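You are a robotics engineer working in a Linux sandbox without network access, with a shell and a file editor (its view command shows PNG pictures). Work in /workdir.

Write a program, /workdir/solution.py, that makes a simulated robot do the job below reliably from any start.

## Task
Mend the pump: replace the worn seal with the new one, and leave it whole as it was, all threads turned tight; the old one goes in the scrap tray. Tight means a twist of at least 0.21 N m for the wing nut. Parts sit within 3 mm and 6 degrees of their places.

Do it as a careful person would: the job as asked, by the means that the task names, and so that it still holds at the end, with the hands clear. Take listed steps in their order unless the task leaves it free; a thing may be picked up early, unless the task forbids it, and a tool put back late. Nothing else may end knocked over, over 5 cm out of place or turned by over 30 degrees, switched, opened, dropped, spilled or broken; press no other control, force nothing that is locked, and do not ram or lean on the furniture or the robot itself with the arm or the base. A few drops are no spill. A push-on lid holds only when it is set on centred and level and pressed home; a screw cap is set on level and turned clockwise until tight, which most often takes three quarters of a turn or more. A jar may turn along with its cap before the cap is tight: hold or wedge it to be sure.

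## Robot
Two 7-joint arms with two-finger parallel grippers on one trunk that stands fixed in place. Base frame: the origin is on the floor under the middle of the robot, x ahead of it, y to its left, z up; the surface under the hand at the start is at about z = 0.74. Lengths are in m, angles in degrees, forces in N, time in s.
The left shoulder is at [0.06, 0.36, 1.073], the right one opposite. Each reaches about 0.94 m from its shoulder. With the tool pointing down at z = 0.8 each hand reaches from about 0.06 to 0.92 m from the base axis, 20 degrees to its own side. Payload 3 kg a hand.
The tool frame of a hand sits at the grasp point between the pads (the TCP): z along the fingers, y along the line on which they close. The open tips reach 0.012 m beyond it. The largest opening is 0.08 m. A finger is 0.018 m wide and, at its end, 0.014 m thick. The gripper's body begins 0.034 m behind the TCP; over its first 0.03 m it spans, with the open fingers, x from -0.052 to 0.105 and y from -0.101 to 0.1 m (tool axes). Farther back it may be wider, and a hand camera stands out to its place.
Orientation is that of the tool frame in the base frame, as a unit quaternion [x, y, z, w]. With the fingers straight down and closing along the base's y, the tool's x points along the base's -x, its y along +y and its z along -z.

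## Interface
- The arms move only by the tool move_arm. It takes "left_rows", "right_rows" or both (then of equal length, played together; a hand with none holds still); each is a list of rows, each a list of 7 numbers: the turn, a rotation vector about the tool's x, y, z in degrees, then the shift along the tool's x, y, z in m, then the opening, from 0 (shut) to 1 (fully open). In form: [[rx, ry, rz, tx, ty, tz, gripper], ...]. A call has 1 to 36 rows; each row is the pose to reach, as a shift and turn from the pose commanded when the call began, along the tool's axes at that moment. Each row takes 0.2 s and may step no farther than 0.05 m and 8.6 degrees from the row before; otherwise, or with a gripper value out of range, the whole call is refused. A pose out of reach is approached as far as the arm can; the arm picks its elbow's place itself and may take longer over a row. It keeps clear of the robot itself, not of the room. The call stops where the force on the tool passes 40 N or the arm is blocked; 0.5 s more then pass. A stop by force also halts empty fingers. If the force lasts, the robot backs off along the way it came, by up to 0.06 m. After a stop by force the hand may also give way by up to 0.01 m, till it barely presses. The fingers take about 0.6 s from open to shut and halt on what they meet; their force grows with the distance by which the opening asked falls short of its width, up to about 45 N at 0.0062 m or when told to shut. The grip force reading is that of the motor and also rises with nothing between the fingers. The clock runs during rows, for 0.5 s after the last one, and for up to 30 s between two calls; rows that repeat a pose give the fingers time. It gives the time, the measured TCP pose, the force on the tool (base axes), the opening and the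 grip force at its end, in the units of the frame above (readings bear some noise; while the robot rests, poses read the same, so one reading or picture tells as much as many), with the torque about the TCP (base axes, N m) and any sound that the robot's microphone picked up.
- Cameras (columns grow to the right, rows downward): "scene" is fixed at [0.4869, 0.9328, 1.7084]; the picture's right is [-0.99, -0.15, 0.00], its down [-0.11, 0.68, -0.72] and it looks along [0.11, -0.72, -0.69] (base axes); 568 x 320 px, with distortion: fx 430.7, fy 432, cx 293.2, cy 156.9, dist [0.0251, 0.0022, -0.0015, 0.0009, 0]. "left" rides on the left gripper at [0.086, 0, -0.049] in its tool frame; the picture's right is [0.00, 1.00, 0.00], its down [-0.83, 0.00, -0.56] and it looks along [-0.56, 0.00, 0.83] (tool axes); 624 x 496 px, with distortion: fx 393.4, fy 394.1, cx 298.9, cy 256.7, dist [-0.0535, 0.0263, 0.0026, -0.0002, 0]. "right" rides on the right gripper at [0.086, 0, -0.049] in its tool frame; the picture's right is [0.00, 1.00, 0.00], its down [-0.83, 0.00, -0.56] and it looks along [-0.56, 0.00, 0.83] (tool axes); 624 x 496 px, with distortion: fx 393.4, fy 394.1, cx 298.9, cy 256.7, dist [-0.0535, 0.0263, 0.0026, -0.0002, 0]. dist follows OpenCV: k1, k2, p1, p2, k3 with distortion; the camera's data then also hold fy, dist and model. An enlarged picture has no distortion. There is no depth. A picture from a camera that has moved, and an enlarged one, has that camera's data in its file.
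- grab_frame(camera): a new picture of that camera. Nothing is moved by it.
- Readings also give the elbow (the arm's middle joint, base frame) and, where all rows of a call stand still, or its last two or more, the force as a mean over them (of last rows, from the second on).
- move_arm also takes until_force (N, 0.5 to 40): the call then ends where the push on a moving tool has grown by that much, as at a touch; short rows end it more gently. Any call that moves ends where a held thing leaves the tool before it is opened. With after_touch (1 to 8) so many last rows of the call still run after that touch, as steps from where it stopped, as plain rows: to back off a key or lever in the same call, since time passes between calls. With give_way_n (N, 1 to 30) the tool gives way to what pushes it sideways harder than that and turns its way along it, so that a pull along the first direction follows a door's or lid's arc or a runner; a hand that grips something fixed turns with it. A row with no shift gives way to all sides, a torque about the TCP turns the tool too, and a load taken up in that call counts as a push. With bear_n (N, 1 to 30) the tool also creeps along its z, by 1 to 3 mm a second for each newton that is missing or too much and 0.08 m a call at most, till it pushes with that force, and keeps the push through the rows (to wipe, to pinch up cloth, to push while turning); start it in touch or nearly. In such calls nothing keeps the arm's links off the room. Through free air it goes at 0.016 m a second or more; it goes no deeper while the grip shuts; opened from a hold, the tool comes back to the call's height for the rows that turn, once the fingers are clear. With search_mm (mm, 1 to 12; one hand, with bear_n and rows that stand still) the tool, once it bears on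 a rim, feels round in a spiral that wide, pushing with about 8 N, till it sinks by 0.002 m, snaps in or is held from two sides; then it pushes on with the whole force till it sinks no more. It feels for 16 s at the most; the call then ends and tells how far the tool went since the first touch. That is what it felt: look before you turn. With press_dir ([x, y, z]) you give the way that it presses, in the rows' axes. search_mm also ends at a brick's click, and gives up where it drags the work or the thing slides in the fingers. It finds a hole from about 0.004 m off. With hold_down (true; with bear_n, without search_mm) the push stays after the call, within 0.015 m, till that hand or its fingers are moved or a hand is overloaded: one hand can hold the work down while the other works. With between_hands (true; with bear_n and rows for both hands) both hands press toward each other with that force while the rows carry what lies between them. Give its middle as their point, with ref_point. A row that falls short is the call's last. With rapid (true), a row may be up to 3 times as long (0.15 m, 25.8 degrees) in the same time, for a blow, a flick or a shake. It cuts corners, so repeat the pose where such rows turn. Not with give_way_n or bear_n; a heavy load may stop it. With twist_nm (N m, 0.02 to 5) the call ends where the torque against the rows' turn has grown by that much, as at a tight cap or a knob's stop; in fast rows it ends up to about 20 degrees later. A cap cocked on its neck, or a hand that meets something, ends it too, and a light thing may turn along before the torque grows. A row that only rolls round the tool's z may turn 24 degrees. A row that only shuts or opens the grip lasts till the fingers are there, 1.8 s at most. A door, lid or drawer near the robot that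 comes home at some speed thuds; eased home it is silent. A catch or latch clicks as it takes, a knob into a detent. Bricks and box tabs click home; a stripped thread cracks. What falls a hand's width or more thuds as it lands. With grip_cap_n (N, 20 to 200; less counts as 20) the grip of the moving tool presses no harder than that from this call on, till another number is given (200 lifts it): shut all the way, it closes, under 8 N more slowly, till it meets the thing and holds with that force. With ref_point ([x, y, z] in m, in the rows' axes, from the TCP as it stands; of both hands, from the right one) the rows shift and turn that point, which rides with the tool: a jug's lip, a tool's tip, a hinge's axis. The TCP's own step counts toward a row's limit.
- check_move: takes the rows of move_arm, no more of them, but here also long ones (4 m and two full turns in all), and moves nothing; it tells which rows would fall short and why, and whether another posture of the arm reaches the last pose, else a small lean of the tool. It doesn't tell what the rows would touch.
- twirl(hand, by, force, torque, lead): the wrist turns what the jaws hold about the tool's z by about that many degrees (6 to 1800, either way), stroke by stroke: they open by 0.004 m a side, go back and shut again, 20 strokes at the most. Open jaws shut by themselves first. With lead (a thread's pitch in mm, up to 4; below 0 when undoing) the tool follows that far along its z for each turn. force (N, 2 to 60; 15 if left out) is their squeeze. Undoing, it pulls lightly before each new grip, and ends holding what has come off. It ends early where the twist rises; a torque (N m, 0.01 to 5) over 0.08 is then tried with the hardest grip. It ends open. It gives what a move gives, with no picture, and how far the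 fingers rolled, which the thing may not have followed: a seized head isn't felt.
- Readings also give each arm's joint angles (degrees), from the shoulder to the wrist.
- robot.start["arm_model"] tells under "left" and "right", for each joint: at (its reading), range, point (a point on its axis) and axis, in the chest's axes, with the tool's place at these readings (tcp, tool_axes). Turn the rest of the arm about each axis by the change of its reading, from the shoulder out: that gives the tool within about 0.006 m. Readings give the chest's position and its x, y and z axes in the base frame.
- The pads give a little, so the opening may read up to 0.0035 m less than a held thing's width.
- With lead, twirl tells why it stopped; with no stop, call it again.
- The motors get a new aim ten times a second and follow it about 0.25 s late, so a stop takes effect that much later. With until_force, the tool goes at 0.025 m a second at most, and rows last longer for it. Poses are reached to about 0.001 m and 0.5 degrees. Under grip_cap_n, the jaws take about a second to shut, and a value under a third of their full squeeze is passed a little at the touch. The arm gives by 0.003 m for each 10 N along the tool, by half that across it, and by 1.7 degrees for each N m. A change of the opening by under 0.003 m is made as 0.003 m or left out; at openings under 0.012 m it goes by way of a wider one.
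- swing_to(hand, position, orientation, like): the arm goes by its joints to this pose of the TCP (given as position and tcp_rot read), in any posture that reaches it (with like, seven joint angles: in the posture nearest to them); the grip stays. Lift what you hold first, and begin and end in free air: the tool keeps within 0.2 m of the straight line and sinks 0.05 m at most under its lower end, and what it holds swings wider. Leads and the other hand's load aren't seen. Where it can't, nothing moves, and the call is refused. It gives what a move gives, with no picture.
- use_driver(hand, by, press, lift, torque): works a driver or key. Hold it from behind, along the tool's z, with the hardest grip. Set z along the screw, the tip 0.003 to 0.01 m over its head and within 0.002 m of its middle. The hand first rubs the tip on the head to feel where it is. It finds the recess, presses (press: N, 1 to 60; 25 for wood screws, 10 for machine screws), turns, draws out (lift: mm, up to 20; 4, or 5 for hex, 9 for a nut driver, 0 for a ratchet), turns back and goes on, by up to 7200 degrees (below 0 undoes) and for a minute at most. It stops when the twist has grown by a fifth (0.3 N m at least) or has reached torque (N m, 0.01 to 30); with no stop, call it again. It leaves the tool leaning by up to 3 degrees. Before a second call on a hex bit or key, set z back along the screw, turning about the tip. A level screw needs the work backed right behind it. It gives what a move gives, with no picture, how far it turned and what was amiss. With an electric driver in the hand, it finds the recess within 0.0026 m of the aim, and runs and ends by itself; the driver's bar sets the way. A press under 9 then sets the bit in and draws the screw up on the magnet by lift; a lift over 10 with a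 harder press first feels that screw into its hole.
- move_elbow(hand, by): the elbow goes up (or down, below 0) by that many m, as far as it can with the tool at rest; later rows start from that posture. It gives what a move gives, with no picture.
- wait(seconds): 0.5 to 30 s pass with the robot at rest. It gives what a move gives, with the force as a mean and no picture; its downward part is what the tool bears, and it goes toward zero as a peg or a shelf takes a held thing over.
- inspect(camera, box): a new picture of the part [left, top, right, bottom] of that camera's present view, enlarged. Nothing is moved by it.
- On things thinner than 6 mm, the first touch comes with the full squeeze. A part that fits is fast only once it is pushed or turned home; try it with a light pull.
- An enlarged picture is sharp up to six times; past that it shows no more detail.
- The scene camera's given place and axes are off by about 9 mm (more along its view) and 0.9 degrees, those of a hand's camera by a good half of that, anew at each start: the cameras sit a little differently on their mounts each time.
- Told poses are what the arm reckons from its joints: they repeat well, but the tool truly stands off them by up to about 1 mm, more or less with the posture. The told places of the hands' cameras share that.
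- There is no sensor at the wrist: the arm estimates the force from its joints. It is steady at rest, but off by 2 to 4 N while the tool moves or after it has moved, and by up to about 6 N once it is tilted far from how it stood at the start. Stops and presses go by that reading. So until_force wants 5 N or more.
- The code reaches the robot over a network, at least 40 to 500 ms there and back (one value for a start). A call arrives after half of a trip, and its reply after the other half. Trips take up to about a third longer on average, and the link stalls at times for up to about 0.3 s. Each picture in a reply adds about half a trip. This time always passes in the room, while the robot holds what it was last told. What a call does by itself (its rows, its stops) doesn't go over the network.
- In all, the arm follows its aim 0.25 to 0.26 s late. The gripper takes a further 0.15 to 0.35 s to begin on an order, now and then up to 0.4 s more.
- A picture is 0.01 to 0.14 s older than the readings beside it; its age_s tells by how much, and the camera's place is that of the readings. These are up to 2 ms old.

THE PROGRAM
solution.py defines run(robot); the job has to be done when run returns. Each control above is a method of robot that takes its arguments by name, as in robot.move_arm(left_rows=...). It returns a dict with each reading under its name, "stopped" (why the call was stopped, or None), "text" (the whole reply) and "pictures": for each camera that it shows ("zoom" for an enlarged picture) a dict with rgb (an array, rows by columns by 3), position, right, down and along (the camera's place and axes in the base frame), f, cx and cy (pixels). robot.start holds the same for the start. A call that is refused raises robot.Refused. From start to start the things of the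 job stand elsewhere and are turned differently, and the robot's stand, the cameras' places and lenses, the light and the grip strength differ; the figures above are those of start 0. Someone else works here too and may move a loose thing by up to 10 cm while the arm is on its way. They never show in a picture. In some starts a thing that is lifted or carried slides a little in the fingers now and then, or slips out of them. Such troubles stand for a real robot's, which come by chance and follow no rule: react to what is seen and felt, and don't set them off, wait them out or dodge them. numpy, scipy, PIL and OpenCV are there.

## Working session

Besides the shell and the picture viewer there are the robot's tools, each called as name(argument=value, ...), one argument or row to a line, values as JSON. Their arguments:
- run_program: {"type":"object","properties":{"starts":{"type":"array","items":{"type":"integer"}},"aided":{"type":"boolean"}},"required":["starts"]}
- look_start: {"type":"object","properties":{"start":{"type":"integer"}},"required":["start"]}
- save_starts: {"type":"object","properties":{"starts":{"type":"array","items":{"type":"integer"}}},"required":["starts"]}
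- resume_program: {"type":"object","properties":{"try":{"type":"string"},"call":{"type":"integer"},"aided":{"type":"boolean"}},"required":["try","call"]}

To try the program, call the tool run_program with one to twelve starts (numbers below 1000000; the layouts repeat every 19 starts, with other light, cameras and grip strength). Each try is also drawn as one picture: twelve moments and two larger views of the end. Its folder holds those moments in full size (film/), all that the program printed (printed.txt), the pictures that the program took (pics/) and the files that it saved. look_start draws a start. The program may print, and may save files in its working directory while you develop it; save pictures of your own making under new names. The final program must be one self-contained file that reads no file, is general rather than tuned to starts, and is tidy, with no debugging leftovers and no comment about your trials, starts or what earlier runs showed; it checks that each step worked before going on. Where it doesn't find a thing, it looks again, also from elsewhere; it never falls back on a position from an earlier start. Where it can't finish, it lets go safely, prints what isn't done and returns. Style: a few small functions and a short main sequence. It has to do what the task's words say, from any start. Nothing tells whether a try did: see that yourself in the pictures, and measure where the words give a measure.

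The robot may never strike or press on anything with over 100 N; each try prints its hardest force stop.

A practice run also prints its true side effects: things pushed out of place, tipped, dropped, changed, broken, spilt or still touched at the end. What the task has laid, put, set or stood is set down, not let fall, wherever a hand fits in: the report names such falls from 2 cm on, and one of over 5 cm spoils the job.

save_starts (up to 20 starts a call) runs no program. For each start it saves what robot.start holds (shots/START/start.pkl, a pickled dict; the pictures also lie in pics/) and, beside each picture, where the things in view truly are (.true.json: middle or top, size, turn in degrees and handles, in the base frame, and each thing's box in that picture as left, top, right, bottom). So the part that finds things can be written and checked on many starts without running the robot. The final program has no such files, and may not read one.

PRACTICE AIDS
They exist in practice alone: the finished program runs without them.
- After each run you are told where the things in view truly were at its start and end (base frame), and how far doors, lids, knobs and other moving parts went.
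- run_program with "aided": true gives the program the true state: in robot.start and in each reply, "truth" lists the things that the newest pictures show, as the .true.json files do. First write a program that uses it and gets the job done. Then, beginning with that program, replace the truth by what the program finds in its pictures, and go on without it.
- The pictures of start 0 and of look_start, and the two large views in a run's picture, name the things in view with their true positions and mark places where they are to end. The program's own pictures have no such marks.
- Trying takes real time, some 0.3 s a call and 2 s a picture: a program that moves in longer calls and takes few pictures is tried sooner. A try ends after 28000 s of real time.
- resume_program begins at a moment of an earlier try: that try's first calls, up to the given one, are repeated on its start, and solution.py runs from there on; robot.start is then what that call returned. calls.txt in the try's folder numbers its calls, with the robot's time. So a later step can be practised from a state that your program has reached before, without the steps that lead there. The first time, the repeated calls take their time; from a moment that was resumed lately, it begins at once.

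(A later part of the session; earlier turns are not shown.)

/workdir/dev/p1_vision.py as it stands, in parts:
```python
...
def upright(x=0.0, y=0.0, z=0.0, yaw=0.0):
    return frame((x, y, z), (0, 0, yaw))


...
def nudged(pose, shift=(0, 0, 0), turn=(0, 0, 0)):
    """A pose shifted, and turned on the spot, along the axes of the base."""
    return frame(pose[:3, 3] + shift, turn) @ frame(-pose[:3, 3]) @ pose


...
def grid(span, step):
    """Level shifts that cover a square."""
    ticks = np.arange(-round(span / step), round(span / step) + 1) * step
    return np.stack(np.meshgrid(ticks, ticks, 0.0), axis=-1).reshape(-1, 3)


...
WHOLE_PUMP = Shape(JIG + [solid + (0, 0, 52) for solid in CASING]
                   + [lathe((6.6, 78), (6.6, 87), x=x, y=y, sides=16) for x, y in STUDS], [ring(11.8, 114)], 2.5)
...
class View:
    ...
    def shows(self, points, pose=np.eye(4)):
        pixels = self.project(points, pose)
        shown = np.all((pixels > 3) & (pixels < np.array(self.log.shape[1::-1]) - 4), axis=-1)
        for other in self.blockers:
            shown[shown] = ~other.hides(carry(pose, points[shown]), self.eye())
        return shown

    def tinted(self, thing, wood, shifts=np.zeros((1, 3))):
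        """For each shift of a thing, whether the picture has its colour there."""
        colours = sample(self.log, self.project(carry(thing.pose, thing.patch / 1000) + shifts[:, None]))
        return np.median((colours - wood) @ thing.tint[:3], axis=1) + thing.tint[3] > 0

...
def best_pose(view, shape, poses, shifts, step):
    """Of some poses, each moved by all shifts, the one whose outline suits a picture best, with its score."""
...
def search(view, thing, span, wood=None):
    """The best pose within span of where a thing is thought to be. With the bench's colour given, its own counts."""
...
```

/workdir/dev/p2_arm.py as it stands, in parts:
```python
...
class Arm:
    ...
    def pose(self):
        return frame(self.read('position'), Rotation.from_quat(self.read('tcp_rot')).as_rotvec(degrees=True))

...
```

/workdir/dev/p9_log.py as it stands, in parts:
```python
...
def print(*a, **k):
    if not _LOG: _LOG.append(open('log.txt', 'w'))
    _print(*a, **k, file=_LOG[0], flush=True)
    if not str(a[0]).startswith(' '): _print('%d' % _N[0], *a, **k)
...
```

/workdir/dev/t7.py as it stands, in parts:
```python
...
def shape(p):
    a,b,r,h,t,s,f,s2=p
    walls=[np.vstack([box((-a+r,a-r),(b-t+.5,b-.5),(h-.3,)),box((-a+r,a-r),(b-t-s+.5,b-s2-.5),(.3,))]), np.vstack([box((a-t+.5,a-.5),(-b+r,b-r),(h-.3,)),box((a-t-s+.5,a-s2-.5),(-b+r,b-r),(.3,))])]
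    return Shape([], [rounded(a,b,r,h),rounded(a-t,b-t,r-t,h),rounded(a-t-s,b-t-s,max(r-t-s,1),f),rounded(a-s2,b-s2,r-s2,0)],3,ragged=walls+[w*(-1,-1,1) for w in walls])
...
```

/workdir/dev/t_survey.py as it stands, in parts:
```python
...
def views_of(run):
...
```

```bash
cd /workdir/dev; cat t_find.py; echo ------; cat t_survey.py; echo ------; cat t_reg.py; echo -----; cat t_reg2.py; echo -----; cat t_ends.py; echo ----; cat tape.py; echo ----; cat p9_log.py; cat build.sh
```

```text
from t_survey import *
import glob, time, pickle, os
seen = {}
for d in sorted(glob.glob('/workdir/runs/0[4-5][0-9]_start*')):
    run = d.split('/')[-1]
    if os.path.exists(d + '/log.pkl') and run[:3] not in ('052','053','054'): seen[run.split('start')[1]] = run
runs = [r for r in seen.values() if r[:3]=='055'][int(sys.argv[1])::2]
for run in runs:
    try: bench, V = views_of(run)
    except Exception as e: print(run, 'ERR', e); continue
    if len(V) < 3: continue
    V = V[2::-1]
    t0 = time.time()
    pump = replace(bench.pump, shape=WHOLE_PUMP, symmetry=90, pose=upright(0.65, 0.1, 0.74))
    wood = np.median(V[0].log, axis=(0, 1))
    first = [search(v, pump, 0.35, wood) for v in V]
    t1 = time.time()
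    M = [[search(v, replace(pump, pose=p), 0.035) for v in V] for s, p in first]
    tr = [t['centre'] for v in V for t in (v.truth or []) if 'casing' in t['name']]
    tr = np.array(tr[0][:2]) if tr else np.array([np.nan] * 2)
    print(run, ' | '.join('%.2f d%.0f: %s' % (s, 1000 * np.linalg.norm(p[:2, 3] - tr), ' '.join('%.2f' % m[0] for m in row)) for (s, p), row in zip(first, M)), 't %.1f %.1f' % (t1 - t0, time.time() - t1), flush=True)
------
from tape import *; globals().update(load())
import sys
def views_of(run):
    t = read(run); st = dict(t[0][2]); st['pictures'] = {c: pic(p) for c, p in st['pictures'].items()}
    class R: start = st
    bench = Bench(R); out = []
    for n, (name, k, r) in enumerate(t[:40]):
        if name == 'inspect' and k['camera'] == 'left':
            arm = bench.left; arm.reply = next(r for name, k, r in t[n::-1] if 'left_position' in r)
            _, *own = arm.pieces(arm.aim_for(arm.pose()), arm.read('finger_gap'))
            v = View(pic(r['pictures']['zoom']), np.eye(4), own); v.told[:3, 3] = (arm.pose() @ arm.lens.told)[:3, 3]; v.truth = r.get('truth'); out.append(v)
    return bench, out[:11]
if __name__ == '__main__':
    bench, V = views_of(sys.argv[1])
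    pump = replace(bench.pump, shape=WHOLE_PUMP, symmetry=90, pose=upright(0.65, 0.1, 0.74))
    wood = np.median(V[2].log, axis=(0, 1))
    for v in V[2::-1]:
        s, p = search(v, pump, 0.35, wood); print(s, p[:3, 3], yaw_of(p))
        v.found = p
    p = V[2].found
    mont([overlay(v, WHOLE_PUMP, getattr(v, 'found', p)) for v in V[:9]])
    print([t for t in V[2].truth if 'casing' in t['name']])
------
# regression of the tile search, old code against new
from tape import *; G = load(); globals().update(G)
import pickle, sys, time, glob
O = {}; exec(''.join(open('/workdir/dev/old/v55/' + f).read() for f in ('p1_vision.py', 'p2_arm.py', 'p3_bench.py')), O)
OT = O['make_things']()
def oldview(v):
    o = O['View'].__new__(O['View']); o.__dict__.update(v.__dict__); return o
def case(f):
    h = pickle.load(open(f, 'rb')); things = make_things()
    for n, p in h['poses'].items(): things[n].pose = p
    th = things[h['name']]; others = [t for t in things.values() if t is not th and t.pose is not None]
    def mk(d):
        v = View(pic(d['pic']), d['mount'], [*others, *(Thing('finger', FINGER, pose=p) for p in d['fingers'])]); v.told = d['told']; v.tile = d['tile']; return v
    return h, th, others, [mk(d) for d in h['views']], mk(h['second'])
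def shifts_of(th, tile):
    step = th.shape.radius / 14; middle = tile.mean(axis=0)
    return step, middle, (tile[:, None] - middle + grid(0.0022, step)).reshape(-1, 3)
def old_tile(v, th, askew):
    v = oldview(v); th = replace(OT[th.name], pose=th.pose); step, middle, shifts = shifts_of(th, v.tile)
    _, pose = O['best_pose'](v, th.shape, [frame(middle) @ p for p in th.attitudes(askew)], shifts, step)
    pose = O['fit']([v], th.shape, O['fit']([v], th.shape, pose, 1.5 * step), step, (0, 1, 3, 4, 5))
    return v.agreement(th.shape, pose), pose
def new_tile(v, th, askew):
    step, middle, shifts = shifts_of(th, v.tile)
    _, pose = best_pose(v, th.shape, [frame(middle) @ p for p in th.attitudes(askew)], shifts, step)
    return climb([v], th.shape, pose)
if __name__ == '__main__':
  for f in sorted(glob.glob('hunts/*.pkl'))[int(sys.argv[1])::2]:
    h, th, others, V, second = case(f); askew = h['scan'][3]; v = V[0]
    if not len(v.tile): continue
    def d(p):
        m = carry(p, th.shape.middle); px = np.linalg.norm(v.project(m) - v.project(h['middle'])) / v.scale(th.shape, p)
        return 'px %4.1f z %5.1f t %3.0f' % (px * 1000, 1000 * (m[2] - h['middle'][2]), tilt_of(p))
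    (a0, p0), (a1, p1) = old_tile(v, th, askew), new_tile(v, th, askew); fa = []
    for w in V[1:3]:
        s, p = new_tile(w, th, askew); fa.append('%.2f>%.2f/%.2f' % (old_tile(w, th, askew)[0], s, w.agreement(th.shape, p)))
    print('%-10s t %3d %-18s %d | old %.2f %s | new %.2f/%.2f %s | false' % (h['name'].rstrip(' 123'), h['tilt'], f[6:-4], askew, a0, d(p0), a1, v.agreement(th.shape, p1), d(p1)), *fa, flush=True)
-----
from t_reg import *
for f in sorted(glob.glob('hunts/*.pkl'))[int(sys.argv[1])::2]:
    h, th, others, V, second = case(f); askew = h['scan'][3]; v = V[0]
    if not len(v.tile) or askew and th.name == 'impeller': continue
    cache = f'/tmp/nt_{f[6:]}'
    try: s, pose = pickle.load(open(cache, 'rb'))
    except OSError: s, pose = new_tile(v, th, askew); pickle.dump((s, pose), open(cache, 'wb'))
    views = [v, second]; find = replace(th, pose=pose); shape = th.shape
    ends = [find.pose, find.pose @ frame((0, 0, 2 * find.shape.middle[2]), (180, 0, 0))]
    A = [triangulate(views, replace(find, pose=p), 0.012, shape.radius / 12, range(6)) for p in ends]
    B = [climb(views, shape, p) for p in A]
    ev = lambda p: evidence(views, replace(th, pose=p))
    def d(p): return '%.2f %.2f d %4.1f t %3.0f' % (*(w.agreement(shape, p) for w in views), 1000 * np.linalg.norm(carry(p, shape.middle) - h['middle']), tilt_of(p))
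    ea = [ev(p) for p in A]; eb = [ev(p) for _, p in B]; sb = [s for s, _ in B]
    print('%-10s t %3d %-18s | tri %s m %.2f | climb ev %s m %.2f | by score t %3.0f m %.2f' % (h['name'].rstrip(' 123'), h['tilt'], f[6:-4], d(A[np.argmax(ea)]), min(ea) / max(ea), d(B[np.argmax(eb)][1]), min(eb) / max(eb), tilt_of(B[np.argmax(sb)][1]), min(sb) / max(sb)), flush=True)
-----
from t_reg import *
S2 = Shape([lathe((11, 0), (12, 1), (12, 5)), lathe((12, 10.6), (12, 14))], [ring(6.2, 0), ring(5.3, 1), ring(5.3, 14)], ragged=[lathe((11.3, 5), (11.3, 10.6))])
CH = lambda a, b: Shape([], [ring(a, 0), ring(b, 0)], 1, [lathe((11.8, 0.2), (11.8, 14))])
for f in sorted(glob.glob('hunts/*.pkl'))[int(sys.argv[1])::2]:
    h = pickle.load(open(f, 'rb'))
    if h['name'] != 'new seal' or f[6:-4] in ('050_start448_543',): continue
    h, th, others, V, second = case(f); v = V[0]
    s, pose = pickle.load(open(f'/tmp/nt_{f[6:]}', 'rb')); views = [v, second]
    ends = [pose, pose @ frame((0, 0, 14e-3), (180, 0, 0))]; ends.sort(key=tilt_of); row = ''
    for shape in (SEAL, S2):
        t2 = replace(th, shape=shape)
        B = [climb(views, shape, triangulate(views, replace(t2, pose=p), 0.012, shape.radius / 12, range(6)))[1] for p in ends]
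        P = [[climb([w], shape, p)[1] for w in views] for p in B]
        A = np.array([[(w.agreement(shape, q), len(w.outline(shape, q)[0])) for w, q in zip(views, qs)] for qs in P])
        ev = [evidence(views, replace(t2, pose=p)) for p in B]; e2 = (A[..., 0] * np.sqrt(A[..., 1])).sum(axis=1)
        row += ' | a %s n %s ev %.2f ev2 %.2f' % (A[..., 0].mean(axis=1).round(2), A[..., 1].mean(axis=1).round().astype(int), ev[1] / ev[0], e2[1] / e2[0])
    ch = [[w.agreement(CH(11, 6.2), q) for w, q in zip(views, qs)] for qs in P]
    print('%-18s found %3d true %-4s' % (f[6:-4], h['tilt'], h['true'].split('tilt')[-1]), row, 'chamfer', np.round(ch[1], 2), flush=True)
----
import pickle, numpy as np, cv2
from scipy.spatial.transform import Rotation
def read(run):
    out = []
    with open(f'/workdir/runs/{run}/log.pkl', 'rb') as f:
        try:
            while True: out.append(pickle.load(f))
        except EOFError: return out
def yaw(r, s='left'):
    R = Rotation.from_quat(r[s + '_tcp_rot']).as_matrix()
    return np.degrees(np.arctan2(-R[1, 0], -R[0, 0]))

import re
G = {}
def load(extra=''):
    src = ''.join(open('/workdir/dev/' + f).read() for f in ('p1_vision.py', 'p2_arm.py', 'p3_bench.py', 'p4_job.py')) + extra
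    exec(src, G); return G
def pic(p): return {**p, 'rgb': cv2.imdecode(p['rgb'], 1)}
class Run:
    """Views of a run, made as the program makes them."""
    def __init__(self, run):
        self.t = read(run); self.log = open(f'/workdir/runs/{run}/log.txt').read()
        st = dict(self.t[0][2]); st['pictures'] = {c: pic(p) for c, p in st['pictures'].items()}
        self.start = st
        class R: start = st
        self.bench = G['Bench'](R)
        m = re.findall(r'calib \[(.*?)\] yaw (\S+) tilt \S+ mount \[(.*?)\] \[(.*?)\]', self.log)
        f = lambda s: np.array(s.split(), float)
        self.bench.left.mount = G['frame'](f(m[1][2]) / 1000, f(m[1][3])); self.bench.right.mount = G['frame'](f(m[-1][2]) / 1000, f(m[-1][3]))
        self.bench.pump.pose = G['upright'](*f(m[1][0]), float(m[1][1])); self.bench.height = f(m[1][0])[2]
    def view(self, n, blockers=()):
        side = self.t[n][1]['camera']; arm = getattr(self.bench, side)
        arm.reply = next(r for name, k, r in self.t[n::-1] if side + '_position' in r)
        _, *own = arm.pieces(arm.aim_for(arm.pose()), arm.read('finger_gap'))
        v = G['View'](pic(self.t[n][2]['pictures']['zoom']), arm.mount, [*blockers, *own])
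        v.told[:3, 3] = (arm.pose() @ arm.lens.told)[:3, 3]
        v.truth = self.t[n][2].get('truth') or []; v.tool = arm.pose()
        return v
    def spots(self, pat):
        for m in re.finditer(r'(\d+) spot (%s) span (\S+) agree (\S+) \[(.*?)\] yaw (\S+) tilt (\S+).*?(?:TRUE (\[.*?\]) yaw (\S+) .*)?$' % pat, self.log, re.M):
            yield int(m[1]), m[2], G['upright'](*np.array(m[5].split(), float), float(m[6])), float(m[4]), m[9] and float(m[9])
def overlay(v, shape, pose, k=2):
    im = np.clip(np.exp(v.log) - 12, 0, 255).astype(np.uint8)[..., ::-1]
    im = cv2.resize(im, None, fx=k, fy=k, interpolation=cv2.INTER_CUBIC)
    pts, px, _ = v.outline(shape, pose)
    for p, s in zip(px, v.shows(pts, pose)): cv2.circle(im, tuple(np.round((p + .5) * k - .5).astype(int).tolist()), 1, (0, 255, 0) if s else (0, 0, 255), -1)
    return im
def mont(ims, cols=3, w=620):
    ims = [cv2.resize(i, (w, int(w * .795)), interpolation=cv2.INTER_AREA) for i in ims]
    while len(ims) % cols: ims.append(ims[0] * 0)
    cv2.imwrite('/tmp/m.png', np.vstack([np.hstack(ims[k:k + cols]) for k in range(0, len(ims), cols)]))
----


# ---- development log, not part of the final program
np.set_printoptions(precision=4, suppress=True, linewidth=200)
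import sys as _sys
_N = [0]
_print = print
_LOG = []
def print(*a, **k):
    if not _LOG: _LOG.append(open('log.txt', 'w'))
    _print(*a, **k, file=_LOG[0], flush=True)
    if not str(a[0]).startswith(' '): _print('%d' % _N[0], *a, **k)
import pickle as _pk
REPLAY = None
def _read(path):
    out = []
    with open(path + '/log.pkl', 'rb') as f:
        try:
            while True: out.append(_pk.load(f))
        except EOFError: return out
class _Tape:
    def __init__(self, robot):
        self.robot, self.Refused, self.out = robot, robot.Refused, open('log.pkl', 'wb')
        self.old = _read('/workdir/runs/' + REPLAY[0])[:REPLAY[1] + 1] if REPLAY else []
        self.start = self.call('start', {})
    def call(self, name, k):
        if self.old:
            n0, k0, r = self.old.pop(0)
            if n0 != name: raise SystemExit('replay diverges at %d: %s vs %s' % (_N[0] + 1, n0, name))
            for key in k:
                if key.endswith('rows') and (np.shape(k[key]) != np.shape(k0.get(key)) or np.abs((np.array(k[key]) - k0[key]) * [1, 1, 1, 1000, 1000, 1000, 10]).max() > 0.3): print('  !! replay differs at', _N[0] + 1)
            r = {**r, 'pictures': {c: {**p, 'rgb': cv2.imdecode(p['rgb'], 1)} for c, p in r.get('pictures', {}).items()}}
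        else:
            r = self.robot.start if name == 'start' else getattr(self.robot, name)(**k)
        _pk.dump((name, k, {**r, 'pictures': {c: {**p, 'rgb': cv2.imencode('.png', np.asarray(p['rgb']))[1]} for c, p in (r.get('pictures') or {}).items()}}), self.out); self.out.flush()
        return r
    def __getattr__(self, name): return lambda **k: self.call(name, k)
INJECT = {}
_RNG = []
def _inject(robot, k):
    """Open the fingers in the middle of a carry, as a stand-in for a slip."""
    f = _sys._getframe(2)
    while f and f.f_code.co_name != 'travel': f = f.f_back
    if not f or not f.f_locals['arm'].load: return None
    arm = f.f_locals['arm']; name = arm.load.name.rstrip(' 123')
    if not _RNG: _RNG.append(np.random.default_rng(int(np.asarray(robot.start['pictures']['left']['rgb'])[::7, ::7].sum())))
    rng = _RNG[0]; key = arm.side + '_rows'; rows = [list(r) for r in k[key]]
    p, left = INJECT.get(name, (0, 0))
    if rng.random() >= p or left == 0 or len(rows) < 7: return None
    INJECT[name] = (p, left - 1)
    at = int(rng.integers(0, len(rows) - 4)); rows = rows[:at + 5]
    for row in rows[at:]: row[6] = (arm.load.width + 0.007) / 0.08
    r = robot.move_arm(**{key: rows}); _N[0] += 1
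    print('inject %s at row %d of %d' % (arm.load.name, at, len(k[key])), np.round(r[arm.side + '_position'], 3), r.get('heard') or '')
    r = robot.move_arm(**{key: [[0, 0, 0, 0, 0, 0, 0]] * 2})
    return {**r, 'stopped': 'injected'}
class _Proxy:
    def __init__(self, robot): self.robot = _Tape(robot); self.start, self.Refused = self.robot.start, robot.Refused
    def move_arm(self, **k):
        r = _inject(self.robot, k) or self.robot.move_arm(**k); _N[0] += 1
        s = 'left' if 'left_rows' in k else 'right'; f = _sys._getframe(2); names = []
        while f and len(names) < 2:
            if f.f_code.co_name not in ('play', 'move', 'go', 'call', '<genexpr>'): names.append(f.f_code.co_name)
            f = f.f_back
        q = Rotation.from_quat(r[s + '_tcp_rot']).as_matrix(); P = np.eye(4); P[:3, :3] = q
        print('  %d %.0fs %s %s n%d' % (_N[0], r['clock'], s[0], '<'.join(names), len(k[s + '_rows'])), np.array(r[s + '_position']), aim_of(P, -60 if s == 'left' else 60)[3:].round(1), 'F', r[s + '_wrist_force'], 'Tz', r[s + '_wrist_torque'][2], 'gap', r[s + '_finger_gap'], r.get('heard') or '', (r['stopped'] or '')[:110])
        return r
    def swing_to(self, **k):
        r = self.robot.swing_to(**k); _N[0] += 1
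        print('  %d swing err' % _N[0], ((np.array(r[k['hand'] + '_position']) - k['position']) * 1000).round(1), r['stopped'] or '')
        return r
    def check_move(self, **k):
        r = self.robot.check_move(**k); _N[0] += 1
        bad = [r[key] for key in r if key.endswith('would fall short') and r[key]]
        if bad: print('  %d check_move' % _N[0], str(bad)[:150])
        return r
    def inspect(self, **k):
        r = self.robot.inspect(**k); _N[0] += 1
        _TRUTH['t'] = r.get('truth') or []
        return r
def _p(pose): return '%s yaw %.1f tilt %.0f' % (pose[:3, 3], yaw_of(pose), tilt_of(pose))
_spot = spot
def spot(view, thing, span, *a):
    r = _spot(view, thing, span, *a)
    print('    %d spot %s span %.3f agree %.2f' % (_N[0], thing.name, span, r[0]), _p(r[1]), 'moved', ((r[1][:3, 3] - thing.pose[:3, 3]) * 1000).round(1), _T(thing.name, r[1]))
    return r
_tri = triangulate
def triangulate(views, thing, span, reach, free, calibrate=False):
    p = _tri(views, thing, span, reach, free, calibrate)
    print('    %d' % _N[0], 'calib' if calibrate else 'confirm ' + thing.name, _p(p), *(('mount', views[0].mount[:3, 3] * 1000, turn_of(views[0].mount)) if calibrate else ()), np.round([v.agreement(thing.shape, p) for v in views], 2), '' if calibrate else _T(thing.name, p))
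    return p
_scan = scan
def scan(bench, arm, thing, span, askew):
    n = _N[0]; r = _scan(bench, arm, thing, span, askew)
    print('    %d scan %s span %.2f %s tiles %d:' % (_N[0], thing.name, span, 'askew' * askew, _N[0] - n - 1), *('%.2f %s;' % (v.agreement(f.shape, f.pose), _p(f.pose)) for f, v in r))
    return r
_hunt = hunt
def hunt(bench, thing):
    n = _N[0]; print('  %d hunt %s from' % (n, thing.name), _p(thing.pose)); _hunt(bench, thing)
    print('found %s' % thing.name, (thing.middle * 1000).round(), 'tilt %.0f' % tilt_of(thing.pose), 'in %d calls' % (_N[0] - n), _T(thing.name, thing.pose))
_TRUTH = {}
_refine = refine
def refine(view, thing, pose, free):
    r = _refine(view, thing, pose, free)
    if free == (1, 2): print('    %d held %s agree %.2f' % (_N[0], thing.name, r[0]), _p(r[1]), _T(thing.name, _TRUTH['tool']))
    return r
_ch = Arm.check_hold
def _check_hold(self):
    _TRUTH['tool'] = self.pose(); h = self.hold; _ch(self); d = between(h, self.hold)
    print('    %d hold changed' % _N[0], (d[:3, 3] * 1000).round(2), 'yaw %.1f' % yaw_of(d))
Arm.check_hold = _check_hold
def _T(name, pose):
    c = [t for t in _TRUTH.get('t', []) if 'centre' in t and name.rstrip(' 123') in t['name'] and not (name == 'impeller' and 'retainer' in t['name'])]
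    if not c: return ''
    t = min(c, key=lambda t: np.linalg.norm(t['centre'] - pose[:3, 3]))
    return 'TRUE %s yaw %s tilt %s' % (t['centre'], t.get('yaw'), t.get('tilt'))
_cg = choose_grasp
def choose_grasp(bench, thing, first):
    r = _cg(bench, thing, first)
    print('    %d grasp %s' % (_N[0], thing.name), _p(thing.pose), r[0].side, r[1], 'opening %.4f' % r[2])
    return r
_run = run
def run(robot):
    _run(_Proxy(robot))
#!/bin/bash
cd /workdir/dev; cat p1_vision.py p2_arm.py p3_bench.py p4_job.py "$@" > ../solution.py; python3 -m pyflakes ../solution.py 2>/dev/null; python3 -c "exec(open('/workdir/solution.py').read()); make_things()"; wc -l ../solution.py
```

```bash
cd /workdir/dev; diff old/v55/p1_vision.py p1_vision.py; ls /workdir/runs | tail -50; df -h /workdir | tail -1; free -m
```

```text
13c13
< from scipy.optimize import least_squares
---
> from scipy.optimize import least_squares, minimize
165a166,167
> BORE = [ring(5.35, z, sides=6) for z in (0, 18)]
> VANES = [carry(upright(yaw=turn), [(23, 0, 0), (29, 0, 0), (29, 0, 6), (23, 0, 6)]) for turn in range(0, 360, 10)]
176,178c178,179
< BORE = [ring(5.35, z, sides=6) for z in (0, 18)]
< IMPELLER = Shape([lathe((22, 3), (22, 6)), lathe((9.5, 6), (9.5, 17.5))], [*BORE, ring(22, 0)],
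<                  ragged=[lathe((29, 0), (29, 5.3))])
---
> IMPELLER = Shape([lathe((22, 3), (22, 6)), lathe((9.5, 6), (9.5, 17.5))], [*BORE, *VANES, ring(22, 0)],
>                  ragged=[lathe((29, 0), (29, 5.9))])
303,306c304,308
<     def directions(self, blur):
<         """For each pixel the doubled angle of its edge, as a vector that is short where there is none."""
<         image = cv2.GaussianBlur(self.log, (0, 0), max(1.0, blur))
<         dy, dx = (slope * max(1.0, blur) for slope in np.gradient(image, axis=(0, 1)))
---
>     def directions(self, shape, pose, reach=0.0):
>         """For each pixel the doubled angle of the edges within reach, as a vector that is short where there are none."""
>         scale = self.scale(shape, pose)
>         blur = max(1.0, 0.00015 * scale)
>         dy, dx = (slope * blur for slope in np.gradient(cv2.GaussianBlur(self.log, (0, 0), blur), axis=(0, 1)))
308c310,316
<         return field / ((dx * dx + dy * dy).sum(axis=2, keepdims=True) + 0.003)
---
>         field /= (dx * dx + dy * dy).sum(axis=2, keepdims=True) + 0.003
>         return np.pad(cv2.GaussianBlur(field, (0, 0), 0.1 + reach * scale / 2)[1:-1, 1:-1], ((1, 1), (1, 1), (0, 0)))
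> 
>     def suits(self, field, points, normals):
>         """How well directions run along an outline, or each of several. A straight edge or grain does not count."""
>         wanted = doubled(normals) - doubled(normals).sum(axis=0) / max(1, len(normals))
>         return (sample(field, self.project(points)) * wanted).sum(axis=(-2, -1))
333c341
<         field = self.directions(0.00015 * self.scale(shape, pose))
---
>         field = self.directions(shape, pose)
354,356c362
<     field = view.directions(0.6 * step * view.scale(shape, poses[0]))
<     field = np.pad(field[1:-1, 1:-1], ((1, 1), (1, 1), (0, 0)))
<     tiles = np.round(shifts / 0.1) @ (1, 1000, 0)
---
>     field, tiles = view.directions(shape, poses[0], step), np.round(shifts / 0.1) @ (1, 1000, 0)
362,363c368,369
<         pixels = view.project(carry(pose, points[::stride]) + some[:, None])
<         scores = (sample(field, pixels) * doubled(normals[::stride])).sum(axis=2).mean(axis=1)
---
>         points, normals = points[::stride], normals[::stride]
>         scores = view.suits(field, carry(pose, points) + some[:, None], normals) / len(points)
379a386,409
> def climb(views, shape, pose):
>     """Shift and turn a pose freely, in ever finer steps, till it suits the pictures best. Gives its score too."""
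>     for step in shape.radius / np.array([14, 14, 28, 56]):
>         sights = []
>         for view in views:
>             points, _, normals = view.outline(shape, pose)
>             shown = view.shows(points, pose)
>             field = view.directions(shape, pose, step) / max(shown.sum(), 0.4 * len(shown), 1)
>             sights.append((view, field, points[shown], normals[shown]))
> 
>         def moved(steps):
>             turn = np.degrees(steps[3:] * step / shape.radius)
>             return pose @ frame(shape.middle + steps[:3] * step, turn) @ frame(-shape.middle)
> 
>         def cost(steps):
>             scores = [view.suits(field, carry(moved(steps), points), normals) for view, field, points, normals in sights]
>             return 0.0003 * steps @ steps - np.mean(scores)
> 
>         best = minimize(cost, np.zeros(6), method='Nelder-Mead',
>                         options=dict(initial_simplex=np.eye(7, 6), xatol=0.1, fatol=0.002))
>         pose = moved(best.x)
>     return -best.fun, pose
> 
> 
426,430c456,462
<     turn = (5,) if thing.symmetry or 40 < tilt_of(pose) < 140 else ()
<     pose = fit([view], thing.shape, pose, thing.shape.radius / 12, free + turn)
<     if thing.shape is IMPELLER:
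<         pose = pose @ upright(yaw=yaw_of(between(pose, fit([view], HEXAGON, pose, 0.001))))
<     return view.agreement(thing.shape, pose), pose
---
>     free += (5,) if thing.symmetry or 40 < tilt_of(pose) < 140 else ()
>     pose = fit([view], thing.shape, pose, thing.shape.radius / 12, free)
>     seen = view.agreement(thing.shape, pose)
>     if thing.shape is IMPELLER:  # one vane is like the next: it takes the hexagonal bore to tell the turn
>         fits = [fit([view], HEXAGON, pose @ upright(yaw=turn), 0.001, free) for turn in range(-30, 30, 10)]
>         pose = max(fits, key=lambda each: view.agreement(HEXAGON, each))
>     return seen, pose
047_start425
047_start426
047_start427
047_start428
047_start429
047_start430
047_start431
048_start412
048_start432
048_start433
048_start434
048_start435
048_start436
048_start437
048_start438
048_start439
048_start440
049_start412
049_start436
049_start437
049_start439
049_start441
049_start442
049_start443
049_start444
050_start436
050_start437
050_start441
050_start445
050_start446
050_start447
050_start448
050_start449
051_start391
051_start441
052_start391
053_start391
054_start391
055_start450
055_start451
055_start452
055_start453
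055_start454
055_start455
055_start456
055_start457
055_start458
055_start459
055_start460
055_start461
/dev/vda        252G   27G   55G  33% /
               total        used        free      shared  buff/cache   available
Mem:            3984         360        3125          13         767        3624
Swap:              0           0           0
```

```bash
cd /workdir/dev; export OMP_NUM_THREADS=1 OPENBLAS_NUM_THREADS=1; (timeout 550 python3 t_find.py 0 > /tmp/f0.txt 2>&1 &  timeout 550 python3 t_find.py 1 > /tmp/f1.txt 2>&1; wait); cat /tmp/f0.txt /tmp/f1.txt
```

```text
055_start450 0.24 d2: 0.36 0.41 0.42 | 0.31 d2: 0.36 0.41 0.42 | 0.28 d11: 0.37 0.39 0.42 t 21.3 5.5
055_start452 0.29 d2: 0.38 0.42 0.38 | 0.29 d7: 0.38 0.42 0.40 | 0.28 d12: 0.39 0.42 0.38 t 17.5 4.6
055_start454 0.25 d12: 0.38 0.39 0.30 | 0.28 d10: 0.39 0.38 0.30 | 0.19 d12: 0.38 0.39 0.30 t 14.8 5.1
055_start456 0.23 d6: 0.36 0.42 0.43 | 0.31 d6: 0.36 0.42 0.43 | 0.30 d6: 0.36 0.42 0.43 t 17.7 4.7
055_start458 0.26 d9: 0.39 0.41 0.42 | 0.28 d9: 0.39 0.41 0.42 | 0.29 d11: 0.39 0.40 0.41 t 15.9 5.1
055_start460 0.27 d2: 0.38 0.43 0.40 | 0.29 d2: 0.38 0.43 0.40 | 0.31 d2: 0.38 0.43 0.40 t 15.7 5.5
055_start451 0.27 d9: 0.36 0.41 0.41 | 0.31 d9: 0.36 0.41 0.41 | 0.31 d9: 0.36 0.41 0.41 t 18.4 4.5
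055_start453 0.28 d2: 0.40 0.44 0.43 | 0.31 d2: 0.40 0.44 0.43 | 0.28 d10: 0.39 0.43 0.44 t 15.6 5.1
055_start455 0.25 d11: 0.33 0.40 0.37 | 0.31 d7: 0.34 0.39 0.38 | 0.28 d2: 0.33 0.40 0.37 t 17.9 4.9
055_start457 0.24 d3: 0.41 0.41 0.39 | 0.28 d9: 0.42 0.42 0.39 | 0.27 d7: 0.41 0.39 0.38 t 14.2 4.8
055_start459 0.23 d10: 0.37 0.41 0.38 | 0.29 d12: 0.38 0.42 0.38 | 0.26 d12: 0.38 0.42 0.38 t 16.4 5.0
055_start461 0.27 d2: 0.41 0.41 0.38 | 0.27 d14: 0.40 0.42 0.39 | 0.31 d9: 0.40 0.42 0.38 t 17.8 4.9
```

```bash
cd /workdir/dev; cat > t_find2.py <<'E'
from t_survey import *
import glob, time, pickle, os
runs = [d.split('/')[-1] for d in sorted(glob.glob('/workdir/runs/055_start*') + glob.glob('/workdir/runs/047_start*'))][int(sys.argv[1])::2]
for run in runs:
    try: bench, V = views_of(run)
    except Exception as e: print(run, 'ERR', e); continue
    V = V[2::-1]
    pump = replace(bench.pump, shape=WHOLE_PUMP, symmetry=90, pose=upright(0.65, 0.1, 0.74))
    wood = np.median(V[0].log, axis=(0, 1))
    tr = [t['centre'] for v in V for t in (v.truth or []) if 'casing' in t['name']]
    if not tr: continue
    tr = np.array(tr[0][:2]); row = []
    true = np.mean([search(v, replace(pump, pose=upright(*tr, 0.74)), 0.035)[0] for v in V])
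    for v in V:
        step = pump.shape.radius / 14; shifts = grid(0.35, step)
        shifts = shifts[v.tinted(pump, wood, shifts)]; shifts = shifts[v.shows(pump.middle + shifts)]
        shifts = shifts[np.linalg.norm((pump.pose[:3, 3] + shifts)[:, :2] - tr, axis=1) > 0.12]
        if not len(shifts): row.append('-'); continue
        s, p = best_pose(v, pump.shape, [nudged(pump.pose, turn=(0, 0, t)) for t in np.arange(-45, 46, 5)], shifts, step)
        row.append('%.2f>%.2f' % (s, np.mean([search(w, replace(pump, pose=p), 0.035)[0] for w in V])))
    print(run, 'true %.2f false' % true, *row, flush=True)
E
export OMP_NUM_THREADS=1 OPENBLAS_NUM_THREADS=1; (timeout 570 python3 t_find2.py 0 > /tmp/f0.txt 2>&1 &  timeout 570 python3 t_find2.py 1 > /tmp/f1.txt 2>&1; wait); cat /tmp/f0.txt /tmp/f1.txt
```

```text
047_start420 true 0.35 false 0.11>0.13 0.14>0.12 0.10>0.15
047_start422 true 0.38 false 0.14>0.17 0.19>0.18 0.15>0.15
047_start424 true 0.38 false 0.10>0.13 0.10>0.13 0.08>0.09
047_start426 true 0.37 false 0.14>0.18 0.15>0.12 0.14>0.17
047_start428 true 0.39 false 0.12>0.13 0.16>0.16 0.13>0.16
047_start430 true 0.38 false 0.10>0.15 0.14>0.16 0.13>0.16
055_start450 true 0.39 false 0.14>0.13 0.17>0.16 0.14>0.17
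055_start452 true 0.39 false 0.13>0.15 0.16>0.16 0.15>0.12
055_start454 true 0.37 false 0.16>0.17 0.19>0.17 0.13>0.16
055_start456 true 0.42 false 0.15>0.19 0.22>0.20 0.13>0.14
055_start458 true 0.40 false 0.11>0.13 0.15>0.14 0.12>0.14
055_start460 true 0.40 false 0.14>0.17 0.17>0.18 0.14>0.14
047_start421 true 0.40 false 0.14>0.18 0.18>0.17 0.16>0.18
047_start423 true 0.40 false 0.14>0.18 0.19>0.19 0.11>0.14
047_start425 true 0.41 false 0.15>0.20 0.16>0.20 0.13>0.17
047_start427 true 0.37 false 0.09>0.15 0.15>0.15 0.11>0.16
047_start429 true 0.37 false 0.14>0.17 0.13>0.16 0.12>0.16
047_start431 true 0.39 false 0.11>0.15 0.15>0.15 0.10>0.14
055_start451 true 0.41 false 0.14>0.17 0.16>0.17 0.13>0.15
055_start453 true 0.40 false 0.15>0.15 0.15>0.16 0.15>0.15
055_start455 true 0.36 false 0.13>0.16 0.16>0.15 0.12>0.15
055_start457 true 0.41 false 0.12>0.14 0.13>0.18 0.13>0.17
055_start459 true 0.39 false 0.14>0.17 0.16>0.14 0.15>0.17
055_start461 true 0.41 false 0.13>0.18 0.19>0.19 0.11>0.13
```

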